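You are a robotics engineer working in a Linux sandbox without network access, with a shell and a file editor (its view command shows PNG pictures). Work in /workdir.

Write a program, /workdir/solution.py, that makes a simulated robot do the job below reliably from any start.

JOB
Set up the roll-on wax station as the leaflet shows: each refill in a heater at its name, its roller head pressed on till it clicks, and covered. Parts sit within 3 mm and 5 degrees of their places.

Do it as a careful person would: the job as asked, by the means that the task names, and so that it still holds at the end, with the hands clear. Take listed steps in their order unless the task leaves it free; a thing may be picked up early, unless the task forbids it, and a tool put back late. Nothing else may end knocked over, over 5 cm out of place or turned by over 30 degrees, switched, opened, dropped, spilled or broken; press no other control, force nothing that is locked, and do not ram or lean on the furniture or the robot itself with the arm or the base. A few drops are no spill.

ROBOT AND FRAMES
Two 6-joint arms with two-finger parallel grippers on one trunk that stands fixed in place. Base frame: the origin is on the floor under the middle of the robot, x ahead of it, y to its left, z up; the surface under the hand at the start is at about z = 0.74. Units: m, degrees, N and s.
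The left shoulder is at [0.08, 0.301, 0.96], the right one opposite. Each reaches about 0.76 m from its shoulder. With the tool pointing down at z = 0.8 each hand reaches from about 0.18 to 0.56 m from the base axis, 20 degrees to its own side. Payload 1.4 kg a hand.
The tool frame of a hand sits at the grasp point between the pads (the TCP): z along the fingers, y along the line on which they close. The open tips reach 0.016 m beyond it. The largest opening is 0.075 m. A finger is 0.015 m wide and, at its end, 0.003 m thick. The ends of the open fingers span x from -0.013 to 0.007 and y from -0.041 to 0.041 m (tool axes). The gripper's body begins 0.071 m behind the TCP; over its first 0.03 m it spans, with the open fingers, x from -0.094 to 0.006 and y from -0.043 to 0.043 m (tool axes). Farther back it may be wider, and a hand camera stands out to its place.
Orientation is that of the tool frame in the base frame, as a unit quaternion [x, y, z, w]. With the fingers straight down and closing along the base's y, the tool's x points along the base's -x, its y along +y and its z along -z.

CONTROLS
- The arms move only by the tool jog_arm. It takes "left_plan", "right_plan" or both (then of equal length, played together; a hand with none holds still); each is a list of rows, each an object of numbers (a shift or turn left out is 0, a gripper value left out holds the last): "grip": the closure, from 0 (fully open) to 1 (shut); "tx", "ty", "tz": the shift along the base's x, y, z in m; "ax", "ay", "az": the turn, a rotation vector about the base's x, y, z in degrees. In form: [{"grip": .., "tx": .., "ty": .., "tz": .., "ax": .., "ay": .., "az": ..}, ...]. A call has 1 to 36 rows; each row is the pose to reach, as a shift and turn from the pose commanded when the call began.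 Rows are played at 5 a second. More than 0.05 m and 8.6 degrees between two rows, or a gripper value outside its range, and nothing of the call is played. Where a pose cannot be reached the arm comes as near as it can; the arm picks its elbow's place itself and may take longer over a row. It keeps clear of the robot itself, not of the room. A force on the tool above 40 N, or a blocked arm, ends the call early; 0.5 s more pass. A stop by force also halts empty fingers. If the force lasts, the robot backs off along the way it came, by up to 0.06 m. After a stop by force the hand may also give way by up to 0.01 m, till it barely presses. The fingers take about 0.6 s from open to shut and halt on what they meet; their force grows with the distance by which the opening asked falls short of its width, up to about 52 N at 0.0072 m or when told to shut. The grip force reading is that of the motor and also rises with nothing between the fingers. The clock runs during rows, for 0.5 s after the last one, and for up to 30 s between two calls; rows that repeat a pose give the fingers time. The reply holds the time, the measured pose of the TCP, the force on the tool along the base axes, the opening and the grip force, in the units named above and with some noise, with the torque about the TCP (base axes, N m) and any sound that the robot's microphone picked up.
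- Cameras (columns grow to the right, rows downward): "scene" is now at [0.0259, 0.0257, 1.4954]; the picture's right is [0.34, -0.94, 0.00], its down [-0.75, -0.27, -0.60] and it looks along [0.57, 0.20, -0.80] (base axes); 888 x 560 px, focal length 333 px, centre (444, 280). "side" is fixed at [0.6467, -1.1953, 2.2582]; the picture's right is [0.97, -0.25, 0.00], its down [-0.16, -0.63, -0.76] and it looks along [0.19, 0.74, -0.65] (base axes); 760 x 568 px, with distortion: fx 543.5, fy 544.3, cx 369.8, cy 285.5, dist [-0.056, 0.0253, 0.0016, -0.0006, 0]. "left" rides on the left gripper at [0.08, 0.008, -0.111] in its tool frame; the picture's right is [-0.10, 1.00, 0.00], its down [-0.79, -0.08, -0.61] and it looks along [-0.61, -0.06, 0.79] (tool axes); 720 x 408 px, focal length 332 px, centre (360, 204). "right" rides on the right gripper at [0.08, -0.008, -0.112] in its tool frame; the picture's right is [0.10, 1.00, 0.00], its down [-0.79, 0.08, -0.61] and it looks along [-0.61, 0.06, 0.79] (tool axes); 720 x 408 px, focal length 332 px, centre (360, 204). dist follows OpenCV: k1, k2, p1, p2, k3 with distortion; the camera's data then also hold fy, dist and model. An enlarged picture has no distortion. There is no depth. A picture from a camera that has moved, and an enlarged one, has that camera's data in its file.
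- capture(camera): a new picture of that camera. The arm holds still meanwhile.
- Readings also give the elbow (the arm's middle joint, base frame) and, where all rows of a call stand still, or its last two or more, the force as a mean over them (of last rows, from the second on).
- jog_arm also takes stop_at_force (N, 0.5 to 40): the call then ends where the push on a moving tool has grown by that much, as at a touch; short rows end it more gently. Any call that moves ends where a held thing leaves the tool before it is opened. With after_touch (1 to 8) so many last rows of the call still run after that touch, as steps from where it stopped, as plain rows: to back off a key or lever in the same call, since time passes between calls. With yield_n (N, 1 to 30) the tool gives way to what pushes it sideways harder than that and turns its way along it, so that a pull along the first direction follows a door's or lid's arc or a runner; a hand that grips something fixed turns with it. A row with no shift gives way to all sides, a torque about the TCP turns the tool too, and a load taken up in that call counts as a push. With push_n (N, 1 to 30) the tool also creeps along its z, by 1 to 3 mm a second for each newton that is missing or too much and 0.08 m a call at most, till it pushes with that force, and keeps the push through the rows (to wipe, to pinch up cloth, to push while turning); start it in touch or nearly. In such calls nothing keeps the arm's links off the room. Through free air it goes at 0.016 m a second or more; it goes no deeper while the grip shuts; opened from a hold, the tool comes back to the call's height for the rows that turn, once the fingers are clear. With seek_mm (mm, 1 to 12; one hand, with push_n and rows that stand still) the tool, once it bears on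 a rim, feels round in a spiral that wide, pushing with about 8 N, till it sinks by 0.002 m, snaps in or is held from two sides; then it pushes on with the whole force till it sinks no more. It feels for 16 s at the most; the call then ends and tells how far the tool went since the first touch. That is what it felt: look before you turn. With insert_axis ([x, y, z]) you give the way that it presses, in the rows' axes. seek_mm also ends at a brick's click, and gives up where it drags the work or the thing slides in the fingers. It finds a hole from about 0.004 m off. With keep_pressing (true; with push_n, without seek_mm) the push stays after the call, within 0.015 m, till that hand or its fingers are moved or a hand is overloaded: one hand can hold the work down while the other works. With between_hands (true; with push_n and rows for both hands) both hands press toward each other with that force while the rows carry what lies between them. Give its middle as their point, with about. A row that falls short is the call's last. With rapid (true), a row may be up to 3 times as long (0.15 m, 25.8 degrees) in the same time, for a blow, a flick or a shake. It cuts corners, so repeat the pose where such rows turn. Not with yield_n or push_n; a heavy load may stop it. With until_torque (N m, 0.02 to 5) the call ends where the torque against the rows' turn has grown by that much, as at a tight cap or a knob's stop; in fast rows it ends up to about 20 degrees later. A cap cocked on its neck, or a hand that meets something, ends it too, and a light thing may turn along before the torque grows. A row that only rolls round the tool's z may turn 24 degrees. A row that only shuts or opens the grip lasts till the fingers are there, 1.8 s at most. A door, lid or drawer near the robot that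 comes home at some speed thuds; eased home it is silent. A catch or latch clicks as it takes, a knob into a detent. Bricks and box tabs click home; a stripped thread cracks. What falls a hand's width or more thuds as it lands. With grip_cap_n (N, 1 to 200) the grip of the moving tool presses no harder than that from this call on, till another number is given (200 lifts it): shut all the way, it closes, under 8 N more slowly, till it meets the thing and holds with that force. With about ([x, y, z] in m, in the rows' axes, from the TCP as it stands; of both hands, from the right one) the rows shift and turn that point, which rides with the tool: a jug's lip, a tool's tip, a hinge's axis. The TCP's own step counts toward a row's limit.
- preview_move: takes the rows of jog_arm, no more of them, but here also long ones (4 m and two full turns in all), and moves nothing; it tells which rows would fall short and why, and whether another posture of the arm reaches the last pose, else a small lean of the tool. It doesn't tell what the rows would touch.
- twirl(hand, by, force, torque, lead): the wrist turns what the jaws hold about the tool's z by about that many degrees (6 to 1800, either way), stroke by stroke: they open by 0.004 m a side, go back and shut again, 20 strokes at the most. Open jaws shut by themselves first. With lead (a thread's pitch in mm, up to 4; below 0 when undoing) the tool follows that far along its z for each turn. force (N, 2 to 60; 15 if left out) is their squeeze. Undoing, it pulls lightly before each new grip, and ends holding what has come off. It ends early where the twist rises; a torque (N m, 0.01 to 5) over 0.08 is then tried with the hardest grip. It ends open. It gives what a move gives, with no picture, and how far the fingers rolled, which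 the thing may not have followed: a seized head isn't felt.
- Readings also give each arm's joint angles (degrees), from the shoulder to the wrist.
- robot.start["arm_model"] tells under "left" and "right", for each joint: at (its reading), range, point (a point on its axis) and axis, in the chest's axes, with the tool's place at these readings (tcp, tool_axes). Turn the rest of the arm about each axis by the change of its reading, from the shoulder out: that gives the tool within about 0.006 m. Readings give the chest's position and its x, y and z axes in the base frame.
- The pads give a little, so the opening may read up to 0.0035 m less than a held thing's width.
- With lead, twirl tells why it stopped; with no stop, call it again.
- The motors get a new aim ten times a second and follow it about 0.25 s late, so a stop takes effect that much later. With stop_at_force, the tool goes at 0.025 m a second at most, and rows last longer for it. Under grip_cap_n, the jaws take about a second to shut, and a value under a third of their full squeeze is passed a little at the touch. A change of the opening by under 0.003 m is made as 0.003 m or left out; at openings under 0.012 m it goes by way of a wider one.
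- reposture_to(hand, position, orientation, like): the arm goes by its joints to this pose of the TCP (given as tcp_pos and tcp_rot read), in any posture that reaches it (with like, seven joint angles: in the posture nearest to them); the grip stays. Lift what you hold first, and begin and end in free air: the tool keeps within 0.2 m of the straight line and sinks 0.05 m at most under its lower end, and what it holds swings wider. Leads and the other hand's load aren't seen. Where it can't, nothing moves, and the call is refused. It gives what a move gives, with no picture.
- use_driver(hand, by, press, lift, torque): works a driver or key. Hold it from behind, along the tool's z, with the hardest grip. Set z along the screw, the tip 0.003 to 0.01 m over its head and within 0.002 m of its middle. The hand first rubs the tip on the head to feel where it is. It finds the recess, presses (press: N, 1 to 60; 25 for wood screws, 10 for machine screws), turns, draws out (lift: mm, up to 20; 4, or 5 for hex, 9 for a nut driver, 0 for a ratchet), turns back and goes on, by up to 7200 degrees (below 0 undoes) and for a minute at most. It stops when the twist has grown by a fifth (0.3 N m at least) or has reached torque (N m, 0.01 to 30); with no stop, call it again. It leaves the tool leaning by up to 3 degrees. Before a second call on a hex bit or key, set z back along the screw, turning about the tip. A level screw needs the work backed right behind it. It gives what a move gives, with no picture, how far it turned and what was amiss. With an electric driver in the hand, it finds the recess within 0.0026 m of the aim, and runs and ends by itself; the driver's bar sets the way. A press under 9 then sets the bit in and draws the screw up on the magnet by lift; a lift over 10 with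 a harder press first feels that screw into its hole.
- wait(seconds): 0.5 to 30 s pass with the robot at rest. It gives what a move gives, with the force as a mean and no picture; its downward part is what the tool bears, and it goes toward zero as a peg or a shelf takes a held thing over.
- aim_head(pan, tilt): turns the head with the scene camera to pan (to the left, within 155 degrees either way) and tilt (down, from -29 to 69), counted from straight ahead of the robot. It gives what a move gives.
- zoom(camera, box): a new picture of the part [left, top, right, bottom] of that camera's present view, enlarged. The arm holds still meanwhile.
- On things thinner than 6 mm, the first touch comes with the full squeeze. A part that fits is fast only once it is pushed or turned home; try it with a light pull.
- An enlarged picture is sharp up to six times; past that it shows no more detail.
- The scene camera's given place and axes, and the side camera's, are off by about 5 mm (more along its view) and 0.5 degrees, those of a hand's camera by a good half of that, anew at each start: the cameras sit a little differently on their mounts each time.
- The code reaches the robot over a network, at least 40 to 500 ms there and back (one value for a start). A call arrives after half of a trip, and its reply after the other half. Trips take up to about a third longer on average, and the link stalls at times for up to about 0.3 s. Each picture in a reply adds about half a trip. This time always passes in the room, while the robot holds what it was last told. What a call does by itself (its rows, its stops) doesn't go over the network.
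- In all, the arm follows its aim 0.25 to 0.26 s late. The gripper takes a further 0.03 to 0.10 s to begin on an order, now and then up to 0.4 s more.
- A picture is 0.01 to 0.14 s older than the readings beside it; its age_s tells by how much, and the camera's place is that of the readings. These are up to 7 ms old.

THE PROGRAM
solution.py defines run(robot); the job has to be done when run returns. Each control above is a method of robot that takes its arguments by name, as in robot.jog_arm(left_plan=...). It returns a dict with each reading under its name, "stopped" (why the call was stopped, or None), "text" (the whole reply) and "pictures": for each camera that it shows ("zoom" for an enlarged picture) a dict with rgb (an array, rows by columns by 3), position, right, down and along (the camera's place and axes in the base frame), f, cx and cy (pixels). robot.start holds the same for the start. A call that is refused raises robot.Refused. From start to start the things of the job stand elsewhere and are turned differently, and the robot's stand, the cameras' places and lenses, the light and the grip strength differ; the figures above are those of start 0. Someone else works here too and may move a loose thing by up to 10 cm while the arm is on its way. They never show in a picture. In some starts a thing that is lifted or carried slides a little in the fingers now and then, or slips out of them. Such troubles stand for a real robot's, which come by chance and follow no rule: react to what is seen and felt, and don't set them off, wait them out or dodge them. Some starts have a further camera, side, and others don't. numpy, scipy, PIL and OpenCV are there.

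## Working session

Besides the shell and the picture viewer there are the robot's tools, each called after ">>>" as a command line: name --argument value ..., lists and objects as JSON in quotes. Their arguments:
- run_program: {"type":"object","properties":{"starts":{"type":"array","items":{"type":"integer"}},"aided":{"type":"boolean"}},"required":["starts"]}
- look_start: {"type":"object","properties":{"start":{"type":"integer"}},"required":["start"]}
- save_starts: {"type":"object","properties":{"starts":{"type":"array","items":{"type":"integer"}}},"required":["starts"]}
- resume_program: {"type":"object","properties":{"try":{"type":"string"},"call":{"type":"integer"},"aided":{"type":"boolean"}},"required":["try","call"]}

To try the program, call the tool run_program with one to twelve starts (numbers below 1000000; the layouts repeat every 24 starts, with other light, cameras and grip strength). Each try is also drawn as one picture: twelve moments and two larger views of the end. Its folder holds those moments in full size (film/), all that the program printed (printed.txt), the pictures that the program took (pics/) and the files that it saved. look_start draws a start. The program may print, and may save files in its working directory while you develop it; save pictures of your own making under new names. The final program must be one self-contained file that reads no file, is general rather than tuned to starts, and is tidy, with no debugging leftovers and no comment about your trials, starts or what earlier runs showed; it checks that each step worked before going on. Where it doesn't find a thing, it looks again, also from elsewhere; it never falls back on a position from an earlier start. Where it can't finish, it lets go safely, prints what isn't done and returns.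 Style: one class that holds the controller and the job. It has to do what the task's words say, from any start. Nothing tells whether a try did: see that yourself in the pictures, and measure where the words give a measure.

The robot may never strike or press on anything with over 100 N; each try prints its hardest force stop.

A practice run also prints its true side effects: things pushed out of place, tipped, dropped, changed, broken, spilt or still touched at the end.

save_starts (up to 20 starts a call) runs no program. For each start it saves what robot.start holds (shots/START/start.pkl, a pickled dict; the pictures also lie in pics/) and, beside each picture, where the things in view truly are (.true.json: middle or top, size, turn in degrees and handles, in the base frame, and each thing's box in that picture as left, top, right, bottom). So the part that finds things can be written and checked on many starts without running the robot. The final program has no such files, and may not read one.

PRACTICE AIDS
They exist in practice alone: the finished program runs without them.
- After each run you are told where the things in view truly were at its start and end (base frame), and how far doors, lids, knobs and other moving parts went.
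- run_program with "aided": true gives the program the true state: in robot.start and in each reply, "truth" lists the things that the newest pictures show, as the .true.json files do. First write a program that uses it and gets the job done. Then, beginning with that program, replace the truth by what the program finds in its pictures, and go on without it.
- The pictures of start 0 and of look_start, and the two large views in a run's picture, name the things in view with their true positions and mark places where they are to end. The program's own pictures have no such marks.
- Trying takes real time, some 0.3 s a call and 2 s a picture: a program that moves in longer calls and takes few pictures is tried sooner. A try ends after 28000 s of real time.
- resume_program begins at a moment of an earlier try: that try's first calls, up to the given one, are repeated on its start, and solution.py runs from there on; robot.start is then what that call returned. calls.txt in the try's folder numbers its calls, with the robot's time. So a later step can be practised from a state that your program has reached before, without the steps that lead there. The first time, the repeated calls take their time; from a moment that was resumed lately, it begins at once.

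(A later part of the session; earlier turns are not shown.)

```bash
cd /workdir; cat src/a_geometry.py src/b_arm.py src/c_shapes.py
```

```text
"""Sets up the roll-on wax station in the leaflet's order: sleeves, refills, roller heads, covers.

The hand cameras match edge models of the parts. A Kalman filter turns the matches into the places of
the parts and into corrections for the soft arms. Lengths are in metres, model drawings in millimetres.
"""
from contextlib import suppress
from functools import lru_cache
from types import SimpleNamespace as Record

import cv2
import numpy as np
from numpy import radians
from numpy.linalg import inv, norm
from scipy.spatial import ConvexHull
from scipy.spatial.transform import Rotation

MM = 0.001
TABLE = 0.74
UP = np.array([0.0, 0.0, 1.0])
MOST_STEPS, MOST_SETBACKS = 70, 7
FIRM_PUSH = 28
ASTRIDE = 0.006


# Rigid motions as 4 x 4 matrices; leading array dimensions broadcast.

def pose(rotation=np.eye(3), place=(0, 0, 0)):
    rotation, place = np.asarray(rotation), np.asarray(place, float)
    out = np.zeros(np.broadcast_shapes(rotation.shape[:-2], place.shape[:-1]) + (4, 4))
    out[..., :3, :3], out[..., :3, 3], out[..., 3, 3] = rotation, place, 1
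    return out


def shift(x, y, z):
    return pose(place=np.stack(np.broadcast_arrays(x, y, z), -1))


def turn(axis, angle):
    angle = np.asarray(angle, float)
    out = np.zeros(angle.shape + (4, 4))
    i, j = (axis + 1) % 3, (axis + 2) % 3
    out[..., 3, 3] = out[..., axis, axis] = 1
    out[..., i, i] = out[..., j, j] = np.cos(angle)
    out[..., j, i], out[..., i, j] = np.sin(angle), -np.sin(angle)
    return out


def twist(motion):
    """The pose of a shift and a rotation vector."""
    motion = np.asarray(motion, float)
    rotation = Rotation.from_rotvec(motion[..., 3:].reshape(-1, 3)).as_matrix()
    return pose(rotation.reshape(motion.shape[:-1] + (3, 3)), motion[..., :3])


def untwist(frame):
    vector = Rotation.from_matrix(frame[..., :3, :3].reshape(-1, 3, 3)).as_rotvec()
    return np.concatenate([frame[..., :3, 3], vector.reshape(frame.shape[:-2] + (3,))], -1)


def offset(frame, origin):
    """The shift and the turn, in base axes, that lead from origin to frame."""
    rotation = frame[..., :3, :3] @ origin[..., :3, :3].swapaxes(-1, -2)
    return untwist(pose(rotation, frame[..., :3, 3] - origin[..., :3, 3]))


def between(start, end, share):
    motion = twist(np.asarray(share)[..., None] * offset(end, start))
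    return pose(motion[..., :3, :3] @ start[:3, :3], start[:3, 3] + motion[..., :3, 3])


def adjoint(frame):
    rotation = frame[:3, :3]
    return np.block([[rotation, np.cross(frame[:3, 3], rotation.T).T], [np.zeros((3, 3)), rotation]])


def apply(frame, points):
    return points @ frame[..., :3, :3].swapaxes(-1, -2) + frame[..., None, :3, 3]


def unit(vectors):
    return vectors / (norm(vectors, axis=-1, keepdims=True) + 1e-12)


def spread(length, angle):
    """Covariance of a pose from its standard deviations in mm and degrees."""
    return np.diag(np.r_[np.ones(3) * length * MM, np.ones(3) * radians(angle)] ** 2)


# The arm, in the frame of its shoulder. With all six joints at zero the tool points down.

AXES = (2, 1, 1, 1, 0, 2)
LINKS = shift(*np.transpose([(0, 0, 0), (0.02, 0, 0), (0, 0, 0.264), (0.245, 0, 0.06), (0, 0, -0.074), (0, 0, 0)]))
DOWN = turn(1, np.pi)
TOOL = shift(-0.044, 0, -0.1663) @ DOWN
LOWEST, HIGHEST = radians([(-140, -88, -88, -178, -76, -118), (140, 118, 85, -2, 76, 118)])
MASSES = ((1, (0, 0, 0.13), 0.9), (2, (0.12, 0, 0.04), 1.0), (3, (0, 0, -0.04), 0.45), (4, (0, 0, -0.01), 0.4),
          (5, (0, 0, -0.08), 0.75))
FRICTION = radians([0.33, 1.0, 0.5, 0.5, 0.4, 0.4])
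STIFFNESS = np.array([80.0, 80.0, 80.0, 10.0, 10.0, 10.0])
WRIST_TORQUE = 3.0
OPENING = 0.075
FINGERTIP = np.array([1.2, 0, 14.3]) * MM

# Where the arm truly is differs from its readings by joint offsets, sag under its load, backlash,
# a remainder that changes with every move, and the seat of the shoulder: means and deviations.
ARM_ERROR = np.r_[np.zeros(6), radians([0, 0.03, 0, 0.5, 0.5, 0]), radians([-0.17, 0, 0, -0.03, -0.03, -0.08]),
                  np.zeros(12)]
ARM_DOUBT = np.r_[radians([0.8, 0.8, 0.8, 2.8, 2.2, 2.2]), radians([0, 0.025, 0.08, 0.35, 0.35, 0]),
                  radians([0.06, 0.05, 0.04, 0.06, 0.06, 0.05]), radians([0.06, 0.06, 0.09, 0.14, 0.14, 0.14]),
                  0.012, 0.005, 0.005, radians([0.3, 0.8, 0.3])]
REMAINDER = slice(18, 24)


def frames(joints):
    """The frames of the six links and of the tool."""
    out = [np.eye(4)]
    for j, axis in enumerate(AXES):
        out.append(out[-1] @ LINKS[j] @ turn(axis, joints[..., j]))
    return out[1:] + [out[-1] @ TOOL]


def forward(joints):
    return frames(joints)[-1]


def inverse(tool):
    """The joint angles for a tool pose, and their distance from the limits (negative: out of reach)."""
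    wrist = tool @ inv(TOOL)
    x, y, z = np.moveaxis(wrist[..., :3, 3], -1, 0)
    swing = np.arctan2(y, x)
    local = turn(2, -swing) @ wrist
    pitch = np.arctan2(local[..., 0, 2], local[..., 2, 2])
    side = -np.arcsin(np.clip(local[..., 1, 2], -1, 1))
    roll = np.arctan2(local[..., 1, 0], local[..., 1, 1])
    out, up = np.hypot(x, y) - 0.02 + 0.074 * np.sin(pitch), z + 0.074 * np.cos(pitch)
    upper, fore = 0.264, np.hypot(0.245, 0.06)
    bend = np.arccos(np.clip((out ** 2 + up ** 2 - upper ** 2 - fore ** 2) / (2 * upper * fore), -1, 1))
    shoulder = np.arctan2(out, up) - np.arctan2(fore * np.sin(bend), upper + fore * np.cos(bend))
    elbow = bend - np.arctan2(0.245, 0.06)
    joints = np.stack([swing, shoulder, elbow, pitch - shoulder - elbow, side, roll], -1)
    return joints, np.minimum(np.minimum(joints - LOWEST, HIGHEST - joints).min(-1), bend / 2 - 0.1)


def torques(links, point, force):
    """What a force at a point asks of each joint."""
    return np.stack([(link[..., :3, axis] * np.cross(point - link[..., :3, 3], force)).sum(-1)
                     for link, axis in zip(links, AXES)], -1)


def strength(joints, point, direction):
    """How hard the wrist can press a point of the tool in this direction."""
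    links = frames(joints)
    return WRIST_TORQUE / abs(torques(links, links[-1][..., :3, :] @ np.r_[point, 1], direction)[..., 3:]).max(-1)


def deviation(joints, lag, error):
    """How far the links stand from where the motors read them, when these lag so far behind their commands."""
    links = frames(joints)
    weight = sum(torques(links, links[j][..., :3, :] @ np.r_[place, 1], -9.8 * mass * UP) * (np.arange(6) <= j)
                 for j, place, mass in MASSES)
    load = weight - STIFFNESS * (lag - np.clip(lag, -1.5 * FRICTION, 1.5 * FRICTION))
    backlash = np.clip(lag / FRICTION, -1, 1)
    return error[..., :6] + error[..., 6:12] * load + error[..., 12:18] * backlash + error[..., REMAINDER]


@lru_cache(64)
def hand_balls(opening):
    """Balls (x, y, z, radius) in the tool frame that cover the fingers, the gripper and the camera."""
    profile = ((16, -1, 3, 2), (8, -8, 4, 2), (0, -15, 5, 3), (-10, -25, 8, 3), (-21, -36, 11, 4), (-33, -48, 17, 4),
               (-44, -63, 22, 4), (-53, -92, 26, 5))
    balls = [(x, side * (opening / MM / 2 + y), z, 0) for z, edge, thickness, count in profile
             for x in np.linspace(edge, 7, count) for y in (0, thickness) for side in (1, -1)]
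    balls += [(x, y, -74, 15) for x in (-81, -56, -31, -5) for y in (-32, 0, 32)]
    balls += [(-78, 0, -92, 20)] + [(-44, 0, z, 31) for z in (-105, -135, -165)]
    balls += [(x, 0, -112, 11) for x in (-5, 15, 35, 55)] + [(85, y, -121, 18) for y in (-8, 8)]
    return np.array(balls) * MM


def arm_balls(links):
    """Centres and radii of balls that cover the upper arm, the forearm and the wrist."""
    spec = ([(1, (0, 0, z), 0.042) for z in (0.06, 0.13, 0.2, 0.264)]
            + [(2, (x, 0, 0.06), 0.036) for x in (0.05, 0.1, 0.15, 0.2, 0.245)]
            + [(3, (x, 0, -0.074), 0.034) for x in (0.035, 0.07)] + [(3, (0.03, 0, -0.03), 0.034)])
    centres = np.stack([links[j][..., :3, :] @ np.r_[place, 1] for j, place, _ in spec], -2)
    return centres, np.array([radius for _, _, radius in spec])


# The things, drawn as convex solids and flat marks. Each stands on the middle of its foot.

def ring(length, width, radius, z, x=0, y=0, facets=3):
    """A rounded rectangle at the height z."""
    angle = (np.arange(4)[:, None] + np.linspace(0, 1, facets + 1 if radius else 1)) * np.pi / 2
    signs = np.array([[[1], [-1], [-1], [1]], [[1], [1], [-1], [-1]]])
    return np.stack([x + signs[0] * (length / 2 - radius) + radius * np.cos(angle),
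                     y + signs[1] * (width / 2 - radius) + radius * np.sin(angle), z + 0 * angle], -1).reshape(-1, 3)


def disc(radius, z, x=0, y=0, facets=16):
    angle = np.arange(facets) * 2 * np.pi / facets
    return np.stack([x + radius * np.cos(angle), y + radius * np.sin(angle), z + 0 * angle], -1)


def facing(outline):
    return unit(np.cross(outline - outline.mean(0), np.roll(outline, -1, 0) - outline).sum(0))


def solid_edges(rings):
    """Start, end and the two faces' normals of each edge of the solid that the rings span."""
    here = np.array(rings, float)
    ahead = np.roll(here, -1, 1)
    walls = unit(np.cross(ahead[1:] - here[:-1], here[1:] - ahead[:-1]))
    foot, top = (np.broadcast_to(normal, here[:1].shape) for normal in (-facing(here[0]), facing(here[-1])))
    faces = np.concatenate([foot, walls, top])
    return np.concatenate([np.stack([here, ahead, faces[:-1], faces[1:]], 2).reshape(-1, 4, 3),
                           np.stack([here[:-1], here[1:], walls, np.roll(walls, 1, 1)], 2).reshape(-1, 4, 3)])


def mark_edges(outline):
    normal = np.broadcast_to(facing(outline), outline.shape)
    return np.stack([outline, np.roll(outline, -1, 0), normal, normal], 1)


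def hull(corners):
    return np.unique(ConvexHull(corners).equations.round(6), axis=0)


def box(low, high):
    low, high = np.array(low, float), np.array(high, float)
    return pose(place=(low + high) / 2), (high - low) / 2


def model(solids, marks=(), step=2.0, rests=((0, 0),), rolls=(), boxes=None, clarity=0.85, roughness=0.2):
    """Edge points, hulls and bounds of a thing.

    Rests are the (axis, angle) of the ways it can lie, rolls the turns about x after which it looks nearly the same,
    clarity is the share of its edges that a camera makes out, and roughness how far these may be off the drawing.
    """
    edges = np.concatenate([solid_edges(solid) for solid in solids] + [mark_edges(mark) for mark in marks])
    run = edges[:, 1] - edges[:, 0]
    counts = np.maximum(np.round(norm(run, axis=1) / step), norm(run, axis=1) > 0.5).astype(int)
    edge = np.repeat(np.arange(len(edges)), counts)
    along = np.concatenate([(np.arange(count) + 0.5) / count for count in counts if count])
    normals = edges[edge, 2:]
    bend = (normals[:, 0] * normals[:, 1]).sum(1)
    pieces = [np.reshape(solid, (-1, 3)) * MM for solid in solids]
    corners = np.vstack(pieces)
    frame, half = box(corners.min(0), corners.max(0))
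    grid = np.reshape(np.meshgrid(*[np.linspace(-size, size, int(size / 0.012) + 2) for size in half]), (3, -1)).T
    lying = [turn(2, radians(yaw)) @ turn(axis, radians(angle)) for axis, angle in rests
             for yaw in np.arange(0, 360 if angle % 180 else 180, 7.5)]
    return Record(points=(edges[edge, 0] + along[:, None] * run[edge]) * MM, tangents=unit(run)[edge], normals=normals,
                  sharp=(bend < 0.6) | (edge >= len(edges) - sum(map(len, marks))), step=step * MM,
                  hulls=[hull(piece) for piece in pieces], corners=corners, middle=frame[:3, 3], half=half,
                  boxes=boxes or [box(piece.min(0), piece.max(0)) for piece in pieces], skin=frame[:3, 3] + grid,
                  lying=np.array(lying), clarity=clarity, roughness=roughness,
                  lookalikes=[frame @ turn(0, radians(roll)) @ inv(frame) for roll in rolls])


def on_both_faces(outline):
    """Stands an outline that was drawn flat on the two wide faces, at its z from the middle."""
    return [outline[:, [0, 2, 1]] * [-side, side, 1] for side in (1, -1)]


def head_model(top, roller, clarity=0.85):
    return model([[ring(48.6, 24.6, 2.3, z) for z in (0, 8.2)], [ring(49.2, 25.1, 2.3, z) for z in (8.2, 11.4)],
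                  [ring(length, 16.3, 0, z) for length, z in ((40.6, 11.4), (40.6, 16.9), (top, 23.6))],
                  [disc(5.5, x, 0, 24.4)[:, [2, 0, 1]] for x in (-roller / 2, roller / 2)]],
                 [ring(37, 16, 0, 0)[::-1]], 1.2, ((0, 0), (0, 108), (0, 126), (0, 143), (1, 90)), clarity=clarity)


@lru_cache(64)
def finger_model(opening):
    """The two fingers in the tool's frame, and the hulls behind which they and their rails hide things."""
    half = opening / MM / 2
    shape = model([[ring(5.9 - edge, thickness, 0, z, (5.9 + edge) / 2, side * (half + thickness / 2))
                    for z, edge, thickness in ((-11.6, -26.4, 7.5), (14.3, -3.5, 2.8))] for side in (1, -1)], step=1.0)
    real = shape.points[:, 2] > -11.5 * MM
    shape.points, shape.tangents, shape.normals = shape.points[real], shape.tangents[real], shape.normals[real]
    shape.sharp = np.zeros(real.sum(), bool)
    outline = ((15, -4, 3.5), (-50, -92, 28), (-70, -92, 28))
    shape.hulls = []
    shape.screens = [hull(np.array([(x, side * (half + y), z) for z, edge, thickness in outline for x in (edge, 7)
                                    for y in (0, thickness)]) * MM) for side in (1, -1)]
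    shape.screens.append(hull(np.vstack([ring(102, 150, 0, z, -42) for z in (-59, -100)]) * MM))
    return shape


BAYS = (-85, 0, 85)
ANY_SIDE = ((0, 0), (0, 90), (1, 90), (0, 180))
SHEET = shift(0, 0, 0.002) @ turn(0, radians(63))
SHAPES = {
    "dock": model([[ring(260, 96, 12, z, facets=6) for z in (0, 38)]],
                  [ring(60.5, 36.5, 0, 38, x, 6) for x in BAYS] + [disc(5.5, 38, x - 25, -30, 8) for x in BAYS],
                  3.0),
    "board": model([[ring(270, 230, 0, z) for z in (0, 8)]], step=5.0,
                   boxes=[box((-0.135, -0.115, -0.05), (0.135, 0.115, 0.008))]),
    "leaflet": model([[apply(SHEET, ring(420, 297, 0, z, 0, 148.5)) for z in (-2, 0)]], step=6.0, roughness=3,
                     boxes=[(SHEET @ shift(0, 0.1485, -0.06), np.array([0.21, 0.1485, 0.06]))]),
    "sleeve": model([[ring(59, 35, 5.8, z, facets=4) for z in (0, 100)]],
                    [ring(50.2, 26.2, 0, 100)] + on_both_faces(ring(13.4, 44, 2.3, 17.5, 0, 59.6, 2))
                    + on_both_faces(ring(44, 5.7, 0, 17.5, 0, 90)), rests=ANY_SIDE),
    "refill": model([[ring(49 - 2 * cut, 25 - 2 * cut, 2.5 - cut / 2, z)
                      for cut, z in ((0, 0), (0, 109.4), (0.7, 111.1), (2.4, 111.8))],
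                     [ring(36, 15, 1.3, z) for z in (111.8, 118.6)]], rests=ANY_SIDE[:3]),
    "wide head": head_model(39.7, 36, 0.77),
    "medium head": head_model(28, 24),
    "narrow head": head_model(16.6, 12),
    "cover": model([[ring(49, 25, 2.6, z) for z in (0, 23.7)]], [ring(41.5, 17.3, 0, 0)[::-1]], 1.5,
                   rests=ANY_SIDE[::2], rolls=[90, 180, 270]),
}

# Name: shape, how many there are, and the colour as redness and yellowness (None: white).
KINDS = {
    "dock": ("dock", 1, None),
    "leaflet": ("leaflet", 1, None),
    "board": ("board", 2, (-0.065, -0.07)),
    "honey refill": ("refill", 1, (0.25, 0.6)),
    "rose refill": ("refill", 1, (0.34, 0.0)),
    "aloe refill": ("refill", 1, (-0.3, 0.08)),
    "sleeve": ("sleeve", 3, None),
    "medium head": ("medium head", 1, (0.3, -0.33)),
    "narrow head": ("narrow head", 1, (-0.72, -0.32)),
    "cover": ("cover", 3, (0.08, -0.03)),
    "wide head": ("wide head", 1, None),
}

# The large things: the x, y and turns within which they are looked for, and the support and share of edges in view
# that make a match believable.
FITTINGS = {
    "dock": Record(x=(0.3, 0.72), y=(-0.4, 0.4), yaw=(0, 360), support=0.88, shown=0.75),
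    "leaflet": Record(x=(0.58, 0.85), y=(-0.45, 0.45), yaw=(-125, -55), support=0.8, shown=0.45),
    "board": Record(x=(0.3, 0.72), y=(-0.6, 0.6), yaw=(0, 180), support=0.72, shown=0.5),
}

# For each shape of part, the heights in mm where the pads may go, and their force in N.
GRIPS = {"sleeve": ((84, 50, 16), 25), "refill": ((102, 60), 25), "head": ((9.5,), 30), "cover": ((17,), 20)}

# How the next part is fitted to each thing, in mm, degrees and N.
#   seat, depth: its foot's height on the thing, and how far it slides in
#   mouth, sense: the opening, and whether the part goes into it (1) or has it (-1)
#   lean, aside, sweep, side: how it leans, how far from the middle it lands, how far and how hard it is then drawn
#   stages: the axes along which it is drawn, and how deep it is led meanwhile
#   push, drop: how hard it is then pressed, or else from how far above its seat it is let go
#   entered, placed: how far above its seat it may be once it has found the opening, and once it has been let go
FITS = {
    "dock": Record(seat=14, depth=24, mouth=(60.5, 36.5), sense=1, lean=(5, 8), aside=3, sweep=1.5, side=1.0,
                   stages=[((1, 1), 7)], push=0, drop=2, entered=20.5, placed=4),
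    "sleeve": Record(seat=12, depth=88, mouth=(50.2, 26.2), sense=1, lean=(5, 9), aside=3, sweep=6, side=1.0,
                     stages=[((1, 1), 7)], push=0, drop=10, entered=84.5, placed=4),
    "refill": Record(seat=111.8, depth=7, mouth=(37, 16), sense=-1, lean=(5, 11), aside=3, sweep=10, side=1.3,
                     stages=[((1, 1), 7)], push=8, drop=0, entered=5.5, placed=6),
    "wide head": Record(seat=11.4, depth=12, mouth=(41.5, 17.3), sense=-1, lean=(6, 10), aside=(1.5, 2.5), sweep=8,
                        side=1.2, stages=[((1, 1), 9)], push=5, drop=0, entered=2.5, placed=2.2),
    "head": Record(seat=11.4, depth=12, mouth=(41.5, 17.3), sense=-1, lean=(5, 10), aside=3, sweep=8, side=1.0,
                   stages=[((0, 1), 7), ((1, 0), 12)], push=5, drop=0, entered=2.5, placed=2.2),
}
CORNERS = ((1, 1), (-1, -1), (1, -1), (-1, 1))
STACKS = (("sleeve", "honey refill", "wide head", "cover"), ("sleeve", "rose refill", "medium head", "cover"),
          ("sleeve", "aloe refill", "narrow head", "cover"))
TABLE_TOP = box((0.2, -1, 0), (1.2, 1, TABLE))
ROOM = [box((-0.3, -0.6, 0.6), (0.19, 0.6, 0.895)), box((0.25, -1, 1.38), (1.2, 1, 1.5))]
UNSEEN_PARTS = box((0.24, -0.7, TABLE), (0.8, 0.7, 0.88))
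UNSEEN_LEAFLET = shift(0.66, 0, TABLE) @ turn(1, radians(-63)) @ shift(0.15, 0, -0.06), np.array([0.15, 0.6, 0.06])


def look_up(table, kind):
    return table.get(kind) or table[kind.split()[-1]]


@lru_cache(16)
def grasps(kind):
    """Tool poses in the part's frame, their widths, and for each the grasp that is its twin by a half turn."""
    zones, tilts = np.array(look_up(GRIPS, kind)[0]) * MM, radians(np.arange(-180, 180, 5))
    quarter, zone, tilt = np.reshape(np.meshgrid(np.arange(4), zones, tilts, indexing="ij"), (3, -1))
    tools = shift(0, 0, zone) @ turn(2, quarter * np.pi / 2) @ turn(1, -tilt) @ DOWN @ shift(-MM, 0, -0.009)
    widths = 2 * SHAPES[KINDS[kind][0]].half[1 - quarter.astype(int) % 2]
    return Record(tools=tools, widths=widths, twins=np.roll(np.arange(len(tools)), len(tools) // 2))


def grasp_distances(kind, tool):
    """How unlike each of the grasps is to this tool pose in the part's frame; 1 is a clearly different one."""
    return norm(offset(grasps(kind).tools, tool) / np.repeat([0.02, radians(15)], 3), axis=1)


@lru_cache(64)
def entry(below, corner):
    """Poses over its seat on the thing below, and the forces, that lead a part in by one corner.

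    Leaning, it is set into the opening, drawn to that corner, righted and drawn back to the middle.
    """
    how, corner = look_up(FITS, below), np.array(corner)
    rows = [dict(depth=-10, aside=np.full(2, how.aside), lean=np.array(how.lean), side=np.zeros(2), down=0)]

    def ramp(count, **goal):
        last = rows[-1]
        rows.extend({key: value + (goal.get(key, value) - value) * share for key, value in last.items()}
                    for share in np.arange(1, count + 1) / count)

    ramp(3, depth=1)
    ramp(2, depth=3, down=1.5)
    for axes, depth in how.stages:
        axes, now = np.array(axes), rows[-1]
        ramp(8, depth=depth - 3, aside=np.where(axes, -how.sweep, now["aside"]), side=axes * how.side)
        ramp(7, depth=depth, lean=now["lean"] * (1 - axes))
        ramp(7, aside=now["aside"] * (1 - axes), side=0, down=2.2)
    depth, aside, lean, side, down = (np.array([row[key] for row in rows]) for key in rows[0])
    pivot, lean = shift(*(corner * how.mouth / 2 * MM), 0), radians(lean * corner)
    places = shift(*(-how.sense * aside * corner * MM).T, (how.depth - depth) * MM)
    return Record(poses=places @ pivot @ turn(0, -lean[:, 1]) @ turn(1, lean[:, 0]) @ inv(pivot),
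                  forces=np.c_[how.sense * side * corner, -down])


@lru_cache(1)
def pressings():
    """Tool poses in a head's frame with the fingertips astride its roller."""
    half, across, along = np.reshape(np.meshgrid([0, np.pi], radians(np.arange(-30, 31, 5)),
                                                 radians(np.arange(-45, 46, 5))), (3, -1))
    return (shift(0, 0, 0.029) @ turn(2, half) @ turn(0, across) @ turn(1, -along) @ DOWN
            @ shift(-0.004 * np.sign(along), 0, 0) @ pose(place=-FINGERTIP))
```

```bash
cd /workdir; cat src/d_picture.py src/e_0class.py src/e_filter.py
```

```text
# Matching the models to pictures. A view is a thing's pose in the camera's frame.

def camera_pose(data):
    left, _, right = np.linalg.svd(np.transpose([data["right"], data["down"], data["along"]]))
    return pose(left @ right, data["position"])


def lens_of(data):
    return Record(focal=data["f"], centre=np.array([data["cx"], data["cy"]]) - 0.5,
                  size=np.array(data["rgb"].shape[1::-1]))


def make_picture(data):
    """A picture with its brightness, redness and yellowness on a logarithmic scale."""
    mix = np.array([[0.3, 1.0, 0.4], [0.5, -1.0, 0.4], [0.2, 0.0, -0.8]], "f4")
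    return Record(tone=cv2.GaussianBlur(np.log(data["rgb"].astype("f4") + 25) @ mix, (0, 0), 0.7), **vars(lens_of(data)))


def project(picture, points):
    return picture.focal * points[..., :2] / np.maximum(points[..., 2:], 0.01) + picture.centre


def within(picture, pixels, border=4):
    return ((pixels > border) & (pixels < picture.size - border)).all(-1)


def hidden(planes, eye, points, slack):
    """Which lines of sight pass through the convex hull."""
    near, far = planes[:, :3] @ eye + planes[:, 3] + slack, points @ planes[:, :3].T + planes[:, 3] + slack
    crossing = near / (near - far + 1e-12)
    enters, leaves = np.where(near > 0, crossing, 0).max(1), np.where(far > 0, crossing, 1).min(1)
    return ~((near > 0) & (far > 0)).any(1) & (enters < leaves)


def own_edges(shape, view):
    """The edge points that would show with nothing else in the way."""
    eye = -view[:3, 3] @ view[:3, :3]
    turned = (unit(eye - shape.points)[:, None] * shape.normals).sum(2)
    index = np.flatnonzero((turned.prod(1) < 0) | (shape.sharp & (turned.min(1) > 0.1)))
    if len(shape.hulls) > 1:
        for planes in shape.hulls:
            index = index[~hidden(planes, eye, shape.points[index], 0.2 * MM)]
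    return index


def unblocked(points, blockers):
    """Which points, given in the camera's frame, lie behind none of the (hulls, view) blockers."""
    free = np.ones(len(points), bool)
    for hulls, view in blockers:
        back = inv(view)
        for planes in hulls:
            free &= ~hidden(planes, back[:3, 3], apply(back, points), -0.8 * MM)
    return free


def past_balls(points, centres, radii):
    """Which points, given in the camera's frame, lie behind none of the balls."""
    nearest = np.clip(points @ centres.T / (points ** 2).sum(1)[:, None], 0, 1)[..., None] * points[:, None]
    return (norm(nearest - centres, axis=2) >= radii).all(1)


def trace(picture, shape, view, index):
    """Edge points in the camera's frame, their pixels and the directions across the edges."""
    points, tangents = apply(view, shape.points[index]), shape.tangents[index] @ view[:3, :3].T
    along = unit(tangents[:, :2] - points[:, :2] / points[:, 2:] * tangents[:, 2:])
    return points, project(picture, points), along[:, ::-1] * [1, -1]


def profiles(picture, pixels, across, reach):
    """Places and strengths of the picture's edges on short lines across the model's edges."""
    steps = np.arange(-reach - 2, reach + 3)
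    tone = 0
    for aside in (-1.5, 0, 1.5):
        line = ((pixels + aside * across[:, ::-1] * [1, -1])[:, None] + steps[:, None] * across[:, None]).astype("f4")
        tone = tone + cv2.remap(picture.tone, line, None, cv2.INTER_LINEAR, borderMode=cv2.BORDER_REPLICATE) / 3
    slope = norm(tone[:, 2:] - tone[:, :-2], axis=2)
    before, here, after = slope[:, :-2], slope[:, 1:-1], slope[:, 2:]
    peak = (here > before) & (here >= after) & (here > 0.02)
    places = steps[2:-2] + peak * 0.5 * (before - after) / np.minimum(before - 2 * here + after, -1e-9)
    return places, peak * here ** 2 / (here ** 2 + 0.06 ** 2) * (0.5 + 0.5 * here / (here + 0.25))


def backing(places, strengths, spot, width):
    """The edges' votes for a spot on each line, and how well they back it."""
    votes = strengths * np.exp(-0.5 * ((places - spot) / width) ** 2)
    return votes, votes.sum(1) / (votes.sum(1) + 0.15)


def match(picture, shape, view, leeway, expected, doubt, in_sight):
    """Fits a shape to the edges, from within leeway of view, with a prior (expected, doubt) on its pose."""
    prior, draws = inv(doubt), np.random.default_rng(0).normal(0, 1.3, (6, 1500))
    grain = max(1, 0.3 * MM * picture.focal / apply(view, shape.middle[None])[0, 2])
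    for stage, width in enumerate(grain * np.array([2.5, 2.5, 1.5, 1.0, 0.9])):
        if stage < 3:
            every = own_edges(shape, view)
            points = apply(view, shape.points[every])
            index = every[within(picture, project(picture, points)) & in_sight(points)]
            if len(index) < 20:
                return None
        points, pixels, across = trace(picture, shape, view, index)
        pull = np.c_[across, -(across * points[:, :2]).sum(1) / points[:, 2]] * picture.focal / points[:, 2:]
        pull = pull @ view[:3, :3]
        slopes = np.c_[pull, np.cross(shape.points[index], pull)]
        if stage == 0:
            trials = np.linalg.cholesky(leeway) @ draws
            moves = slopes @ trials
            if moves.std() > 1.5:
                reach = int(min(3 * moves.std() + 3, 40 * grain))
                merit = cv2.GaussianBlur(profiles(picture, pixels, across, reach)[1], (0, 1), 1 + moves.std() / 8)
                found = np.take_along_axis(merit, np.clip(np.rint(moves).astype(int) + reach, 0, 2 * reach), 1)
                view = view @ twist(trials[:, np.argmax(found.mean(0) * (1 - 0.004 * (draws ** 2).sum(0)))])
            continue
        places, strengths = profiles(picture, pixels, across, int(2.5 * width) + 2)
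        worth = min(1, shape.step * picture.focal / points[:, 2].mean() / 5) / width ** 2
        astray, step = untwist(inv(expected) @ view), np.zeros(6)
        for _ in range(3):
            votes, support = backing(places, strengths, (slopes @ step)[:, None], width)
            weighted = slopes.T * support * worth
            information = weighted @ slopes + prior
            step = np.linalg.solve(information, weighted @ ((votes * places).sum(1) / (votes.sum(1) + 1e-9))
                                   - prior @ astray)
        view = view @ twist(step)
    astray, around = untwist(inv(expected) @ view), profiles(picture, pixels[::2], across[::2], int(8 * width))
    fit = Record(view=view, doubt=inv(information), support=support.mean() / shape.clarity, merit=(support - 0.45).sum(),
                 shown=len(index) / len(every), surprise=np.sqrt(astray @ prior @ astray), astray=astray,
                 contrast=support.mean() - np.mean([backing(*around, side * 5 * width, width)[1] for side in (1, -1)]))
    fit.pixels, fit.each = pixels, support  #D
    return fit


def silhouette(picture, shape, view):
    """The mask of the pixels that a thing covers."""
    mask = np.zeros(picture.size[::-1], "u1")
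    corners = apply(view, shape.corners)
    if corners[:, 2].min() > 0.01:
        outline = cv2.convexHull(np.rint(np.clip(project(picture, corners), -5000, 5000) * 8).astype("i4"))
        cv2.fillConvexPoly(mask, outline, 1, shift=3)
    return mask


def colour_map(picture, colour):
    """How well each pixel fits a colour. White things are grey and brighter than what lies around them."""
    tone = cv2.GaussianBlur(picture.tone, (0, 0), 1) - picture.neutral
    light, hue = tone[..., 0], tone[..., 1:]
    if colour is None:
        span = int(picture.focal * 0.2)
        around = cv2.morphologyEx(light, cv2.MORPH_OPEN, np.ones((span, span), "u1"))
        return np.clip(np.maximum(light - 0.1, light - around - 0.12) / 0.15, 0, 1) * (norm(hue, axis=2) < 0.055)
    colour = np.array(colour, "f4")
    nearest = np.clip(hue @ colour / (colour @ colour), 0.8, 1.2)[..., None] * colour
    return np.exp(-0.5 * (norm(hue - nearest, axis=2) / (0.012 + 0.16 * norm(colour))) ** 2) * (light > -1.2)


def edge_maps(tone):
    """For eight directions, how clearly an edge runs across each near every pixel."""
    along_x, along_y = cv2.Sobel(tone, -1, 1, 0) / 4, cv2.Sobel(tone, -1, 0, 1) / 4
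    xx, yy, xy = (cv2.GaussianBlur(product.sum(2), (0, 0), 0.6)
                  for product in (along_x ** 2, along_y ** 2, along_x * along_y))
    maps = [np.maximum((xx - yy) * np.cos(angle) + 2 * xy * np.sin(angle), 0) / (xx + yy + 0.12 ** 2)
            for angle in np.arange(8) * np.pi / 4]
    return np.array([cv2.GaussianBlur(layer.astype("f4") ** 2, (0, 0), 0.9) for layer in maps])


def distinct(found, shape):
    """The best eight of these (score, pose) pairs that differ from each other."""
    best = []
    for _, place in sorted(found, key=lambda entry: -entry[0]):
        if len(best) < 8 and all(norm(apply(place, shape.corners) - apply(other, shape.corners), axis=1).max()
                                 > 0.35 * norm(shape.half[:2]) for other in best):
            best.append(place)
    return best


def scan(picture, camera, shape, colour, bounds):
    """The best places within the bounds for a large thing, by its upper edges and its colour."""
    coarse = Record(focal=picture.focal / 4, centre=(picture.centre - 1.5) / 4, size=picture.size // 4)
    tone, colour, clear = (cv2.resize(layer.astype("f4"), tuple(coarse.size), interpolation=cv2.INTER_AREA)
                           for layer in (picture.tone, colour, picture.open))
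    maps = np.concatenate([edge_maps(tone * 1.5) - 0.1, [colour - 0.6]]) * (clear > 0.99)
    maps[:, [0, -1]] = maps[:, :, [0, -1]] = 0
    upper = np.flatnonzero(shape.sharp & (shape.normals[..., 2].max(1) > 0.4))
    upper = upper[np.linspace(0, len(upper) - 1, 48).astype(int)]
    points = np.vstack([shape.points[upper], shape.middle + 0.7 * (shape.points[upper[::4]] - shape.middle)])
    back, grid = inv(camera), np.reshape(np.mgrid[slice(*bounds.x, 0.01), slice(*bounds.y, 0.01), TABLE:1], (3, -1)).T
    grid = grid[within(coarse, project(coarse, apply(back, grid)), -15)]
    found = []
    for lying in turn(2, radians(np.arange(*bounds.yaw, 3))) if len(grid) else ():
        seen = (apply(back, grid)[:, None] + points @ (back @ lying)[:3, :3].T).astype("f4")
        tangents = (shape.tangents[upper] @ (back @ lying)[:3, :3].T).astype("f4")
        along = tangents[:, :2] * seen[:, :48, 2:] - seen[:, :48, :2] * tangents[:, 2:]
        layer = np.rint(np.arctan2(-along[..., 0], along[..., 1]) * 8 / np.pi).astype(int) % 8
        u, v = np.moveaxis(np.rint(project(coarse, seen)).clip(0, coarse.size - 1).astype(int), -1, 0)
        score = maps[layer, v[:, :48], u[:, :48]].mean(1) + 0.25 * maps[8, v[:, 48:], u[:, 48:]].mean(1)
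        found.append((score.max(), pose(place=grid[score.argmax()]) @ lying))
    return distinct(found, shape)


def sweep(picture, camera, shape, colour, seed, floor):
    """The best places for a part that lies on the floor under the seed pixel, over all the ways it can lie."""
    ray = unit(np.r_[seed - picture.centre, picture.focal])
    axes = Rotation.align_vectors([ray], [UP])[0].as_matrix()
    eye, heights = camera @ pose(axes), -apply(shape.lying, shape.corners - shape.middle)[..., 2].min(1)
    if eye[2, 2] > -0.2:
        return []
    depths = (floor + heights - eye[2, 3]) / eye[2, 2]
    focal, reach, half = 27 * depths.min() / norm(shape.half), 18, 64
    close = Record(focal=focal, centre=np.full(2, half - 0.5), size=np.full(2, 2 * half))
    lenses = [np.c_[np.eye(3, 2) * f, np.r_[c, 1]] for f, c in ((picture.focal, picture.centre),
                                                                (3 * focal, np.full(2, 3 * half - 0.5)))]
    layers = cv2.warpPerspective(np.dstack([picture.tone, colour]), lenses[1] @ axes.T @ inv(lenses[0]),
                                 (6 * half, 6 * half), borderMode=cv2.BORDER_REPLICATE)
    layers = cv2.resize(layers, (2 * half, 2 * half), interpolation=cv2.INTER_AREA)
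    maps = np.concatenate([edge_maps(layers[..., :3]), layers[None, ..., 3]])
    windows = np.lib.stride_tricks.sliding_window_view(maps, (2 * reach + 1,) * 2, (1, 2))
    found = []
    for lying, depth in zip(shape.lying, depths):
        view = shift(0, 0, depth) @ pose(eye[:3, :3].T) @ lying @ pose(place=-shape.middle)
        index = own_edges(shape, view)
        _, pixels, across = trace(close, shape, view, index[::len(index) // 70 + 1])
        layer = np.rint(np.arctan2(across[:, 1], across[:, 0]) * 8 / np.pi).astype(int) % 8
        rim = project(close, apply(view, shape.skin))
        inner = np.vstack([pixels[::2], rim[::len(rim) // 20 + 1]])
        (u, v), (inner_u, inner_v) = (np.clip(np.rint(spots).astype(int) - reach, 0, 2 * (half - reach) - 1).T
                                      for spots in (pixels, half + 0.72 * (inner - half)))
        score = windows[layer, v, u].mean(0) * (0.1 + windows[8, inner_v, inner_u].mean(0))
        down, right = np.unravel_index(score.argmax(), score.shape)
        sight = eye[:3, :3] @ [right - reach, down - reach, focal]
        middle = eye[:3, 3] + sight * depth * eye[2, 2] / sight[2]
        found.append((score.max(), pose(place=middle) @ lying @ pose(place=-shape.middle)))
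    return distinct(found, shape)


def gaps_to(boxes, centres, radii=0):
    """For each row of balls, the least gap to each of the boxes."""
    gaps = np.ones((len(centres), len(boxes)))
    low, high = centres.min((0, 1)), centres.max((0, 1))
    for column, (frame, half) in enumerate(boxes):
        if norm(frame[:3, 3] - np.clip(frame[:3, 3], low, high)) < norm(half) + 0.1:
            beyond = abs((centres - frame[:3, 3]) @ frame[:3, :3]) - half
            outside = np.sqrt((np.maximum(beyond, 0) ** 2).sum(-1))
            gaps[:, column] = (outside + np.minimum(beyond.max(-1), 0) - radii).min(-1)
    return gaps


class Setback(Exception):
    """A step went otherwise than planned, and has to be looked at anew."""


class WaxStation:
    """Controller and job."""

    def __init__(self, robot):
        self.robot = robot
        self.covariance = np.zeros((0, 0))
        self.things, self.spare, self.stacks, self.seats = [], [], ([], [], []), {}
        self.searching, self.clicked, self.cover_axis = True, False, UP
        self.arms = [self.new_arm("left", 1), self.new_arm("right", -1)]

    def new_arm(self, name, side):
        start, base = self.robot.start, shift(0.06, 0.3 * side, 0.96)
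        tool, data = self.read_tool(name, start), start["pictures"][name]
        joints = inverse(inv(base) @ tool)[0]
        rest = shift(0.24, 0.14 * side, 0.08) @ turn(2, radians(-27 * side)) @ turn(1, radians(-45)) @ DOWN
        arm = Record(key=object(), name=name, side=side, base=base, joints=joints, command=joints.copy(),
                     rest=inverse(rest)[0], error=ARM_ERROR.copy(), slots=self.new_slots(np.diag(ARM_DOUBT ** 2)),
                     opening=start[f"{name}_gripper_width"], load=None, mount=inv(tool) @ camera_pose(data), greys=[],
                     lens=lens_of(data), adrift=False, angles=start[f"{name}_joint angles"])
        arm.camera = self.new_node(arm, arm.mount, spread(np.array([2, 2, 3]), 0.25))
        return arm

    # What is where

    def new_node(self, parent, local, doubt, **fields):
        """A frame that hangs on an arm, on another node or (None) on the table, with its place in the filter."""
        return Record(key=object(), parent=parent, local=local, slots=self.new_slots(doubt), **fields)

    def new_slots(self, doubt):
        first = len(self.covariance)
        self.covariance = np.pad(self.covariance, (0, len(doubt)))
        self.covariance[first:, first:] = doubt
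        return np.arange(first, first + len(doubt))

    def other(self, arm):
        return self.arms[arm is self.arms[0]]

    @staticmethod
    def true_tool(arm, joints, lag=0, error=None):
        error = arm.error if error is None else error
        return arm.base @ twist(error[..., -6:]) @ forward(joints + deviation(joints, lag, error))

    def where(self, node):
        if node is None:
            return np.eye(4)
        if node in self.arms:
            return self.true_tool(node, node.joints, node.command - node.joints)
        return self.where(node.parent) @ node.local

    def sensitivity(self, node):
        """How the node's pose, in its own axes, changes with the filter's state."""
        slopes = np.zeros((6, len(self.covariance)))
        if node in self.arms:
            nudged = self.true_tool(node, node.joints, node.command - node.joints,
                                    node.error + 1e-5 * np.eye(len(node.error)))
            slopes[:, node.slots] = untwist(inv(self.where(node)) @ nudged).T / 1e-5
        elif node is not None:
            slopes = adjoint(inv(node.local)) @ self.sensitivity(node.parent)
            slopes[:, node.slots] += np.eye(6)
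        return slopes

    def relative(self, node, reference):
        """The node's pose seen from the reference, and its sensitivity."""
        view = inv(self.where(reference)) @ self.where(node)
        return view, self.sensitivity(node) - adjoint(inv(view)) @ self.sensitivity(reference)

    def absorb(self, node, reference, view, doubt, noise):
        """Takes in that the node, give or take the noise, has this pose and doubt seen from the reference."""
        expected, slopes = self.relative(node, reference)
        shared = self.covariance @ slopes.T
        weight = inv(slopes @ shared + noise)
        wanted = view @ twist(-noise @ weight @ untwist(inv(expected) @ view))
        gain = shared @ inv(slopes @ shared + 1e-14 * np.eye(6))
        for _ in range(2):
            change = gain @ untwist(inv(self.where(node)) @ self.where(reference) @ wanted)
            for arm in self.arms:
                arm.error += change[arm.slots]
            for each in self.things + [arm.camera for arm in self.arms]:
                each.local = each.local @ twist(change[each.slots])
        self.covariance -= shared @ (weight - weight @ doubt @ weight) @ shared.T
        self.covariance = (self.covariance + self.covariance.T) / 2

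    def assume(self, node, reference, view, noise):
        """Takes in a measured or known pose of the node."""
        expected, slopes = self.relative(node, reference)
        prior = slopes @ self.covariance @ slopes.T + 1e-14 * np.eye(6)
        doubt = inv(inv(prior) + inv(noise))
        self.absorb(node, reference, expected @ twist(doubt @ inv(noise) @ untwist(inv(expected) @ view)), doubt,
                    1e-14 * np.eye(6))

    def put(self, thing, parent, local):
        """Forgets what was known of the thing's place, and gives it a new one."""
        thing.parent, thing.local = parent, local
        self.covariance[thing.slots] = self.covariance[:, thing.slots] = 0

    def wobble(self, thing, reference, length, angle, pivot=None):
        """The covariance of a thing that may be off by these mm and degrees along the reference's axes."""
        pivot = thing.shape.middle if pivot is None else pivot
        axes = adjoint(pose((inv(self.where(thing)) @ self.where(reference))[:3, :3], pivot))
        return axes @ spread(np.array(length), np.array(angle)) @ axes.T

    def widened(self, slots, doubt):
        """A doubt on some slots as a covariance of the whole state."""
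        whole = np.zeros_like(self.covariance)
        whole[np.ix_(slots, slots)] = doubt
        return whole

    def loosen(self, thing, doubt):
        self.covariance += self.widened(thing.slots, doubt)

    def tipping(self, part):
        """How far the stack of a seated part may lean in its pocket while it is touched."""
        while part.kind != "sleeve":
            part = part.parent
        return self.widened(part.slots, self.wobble(part, part, (0.4, 0.4, 0.1), (1.2, 1.2, 0.6), 0.012 * UP))

    def straighten(self):
        """Takes the stacks to stand as they do when nothing touches them."""
        for part in sum(self.stacks, []):
            self.put(part, part.parent, part.home)
            self.loosen(part, self.wobble(part, part, (0.4, 0.4, 0.2), (0.3, 0.3, 0.7)))
```

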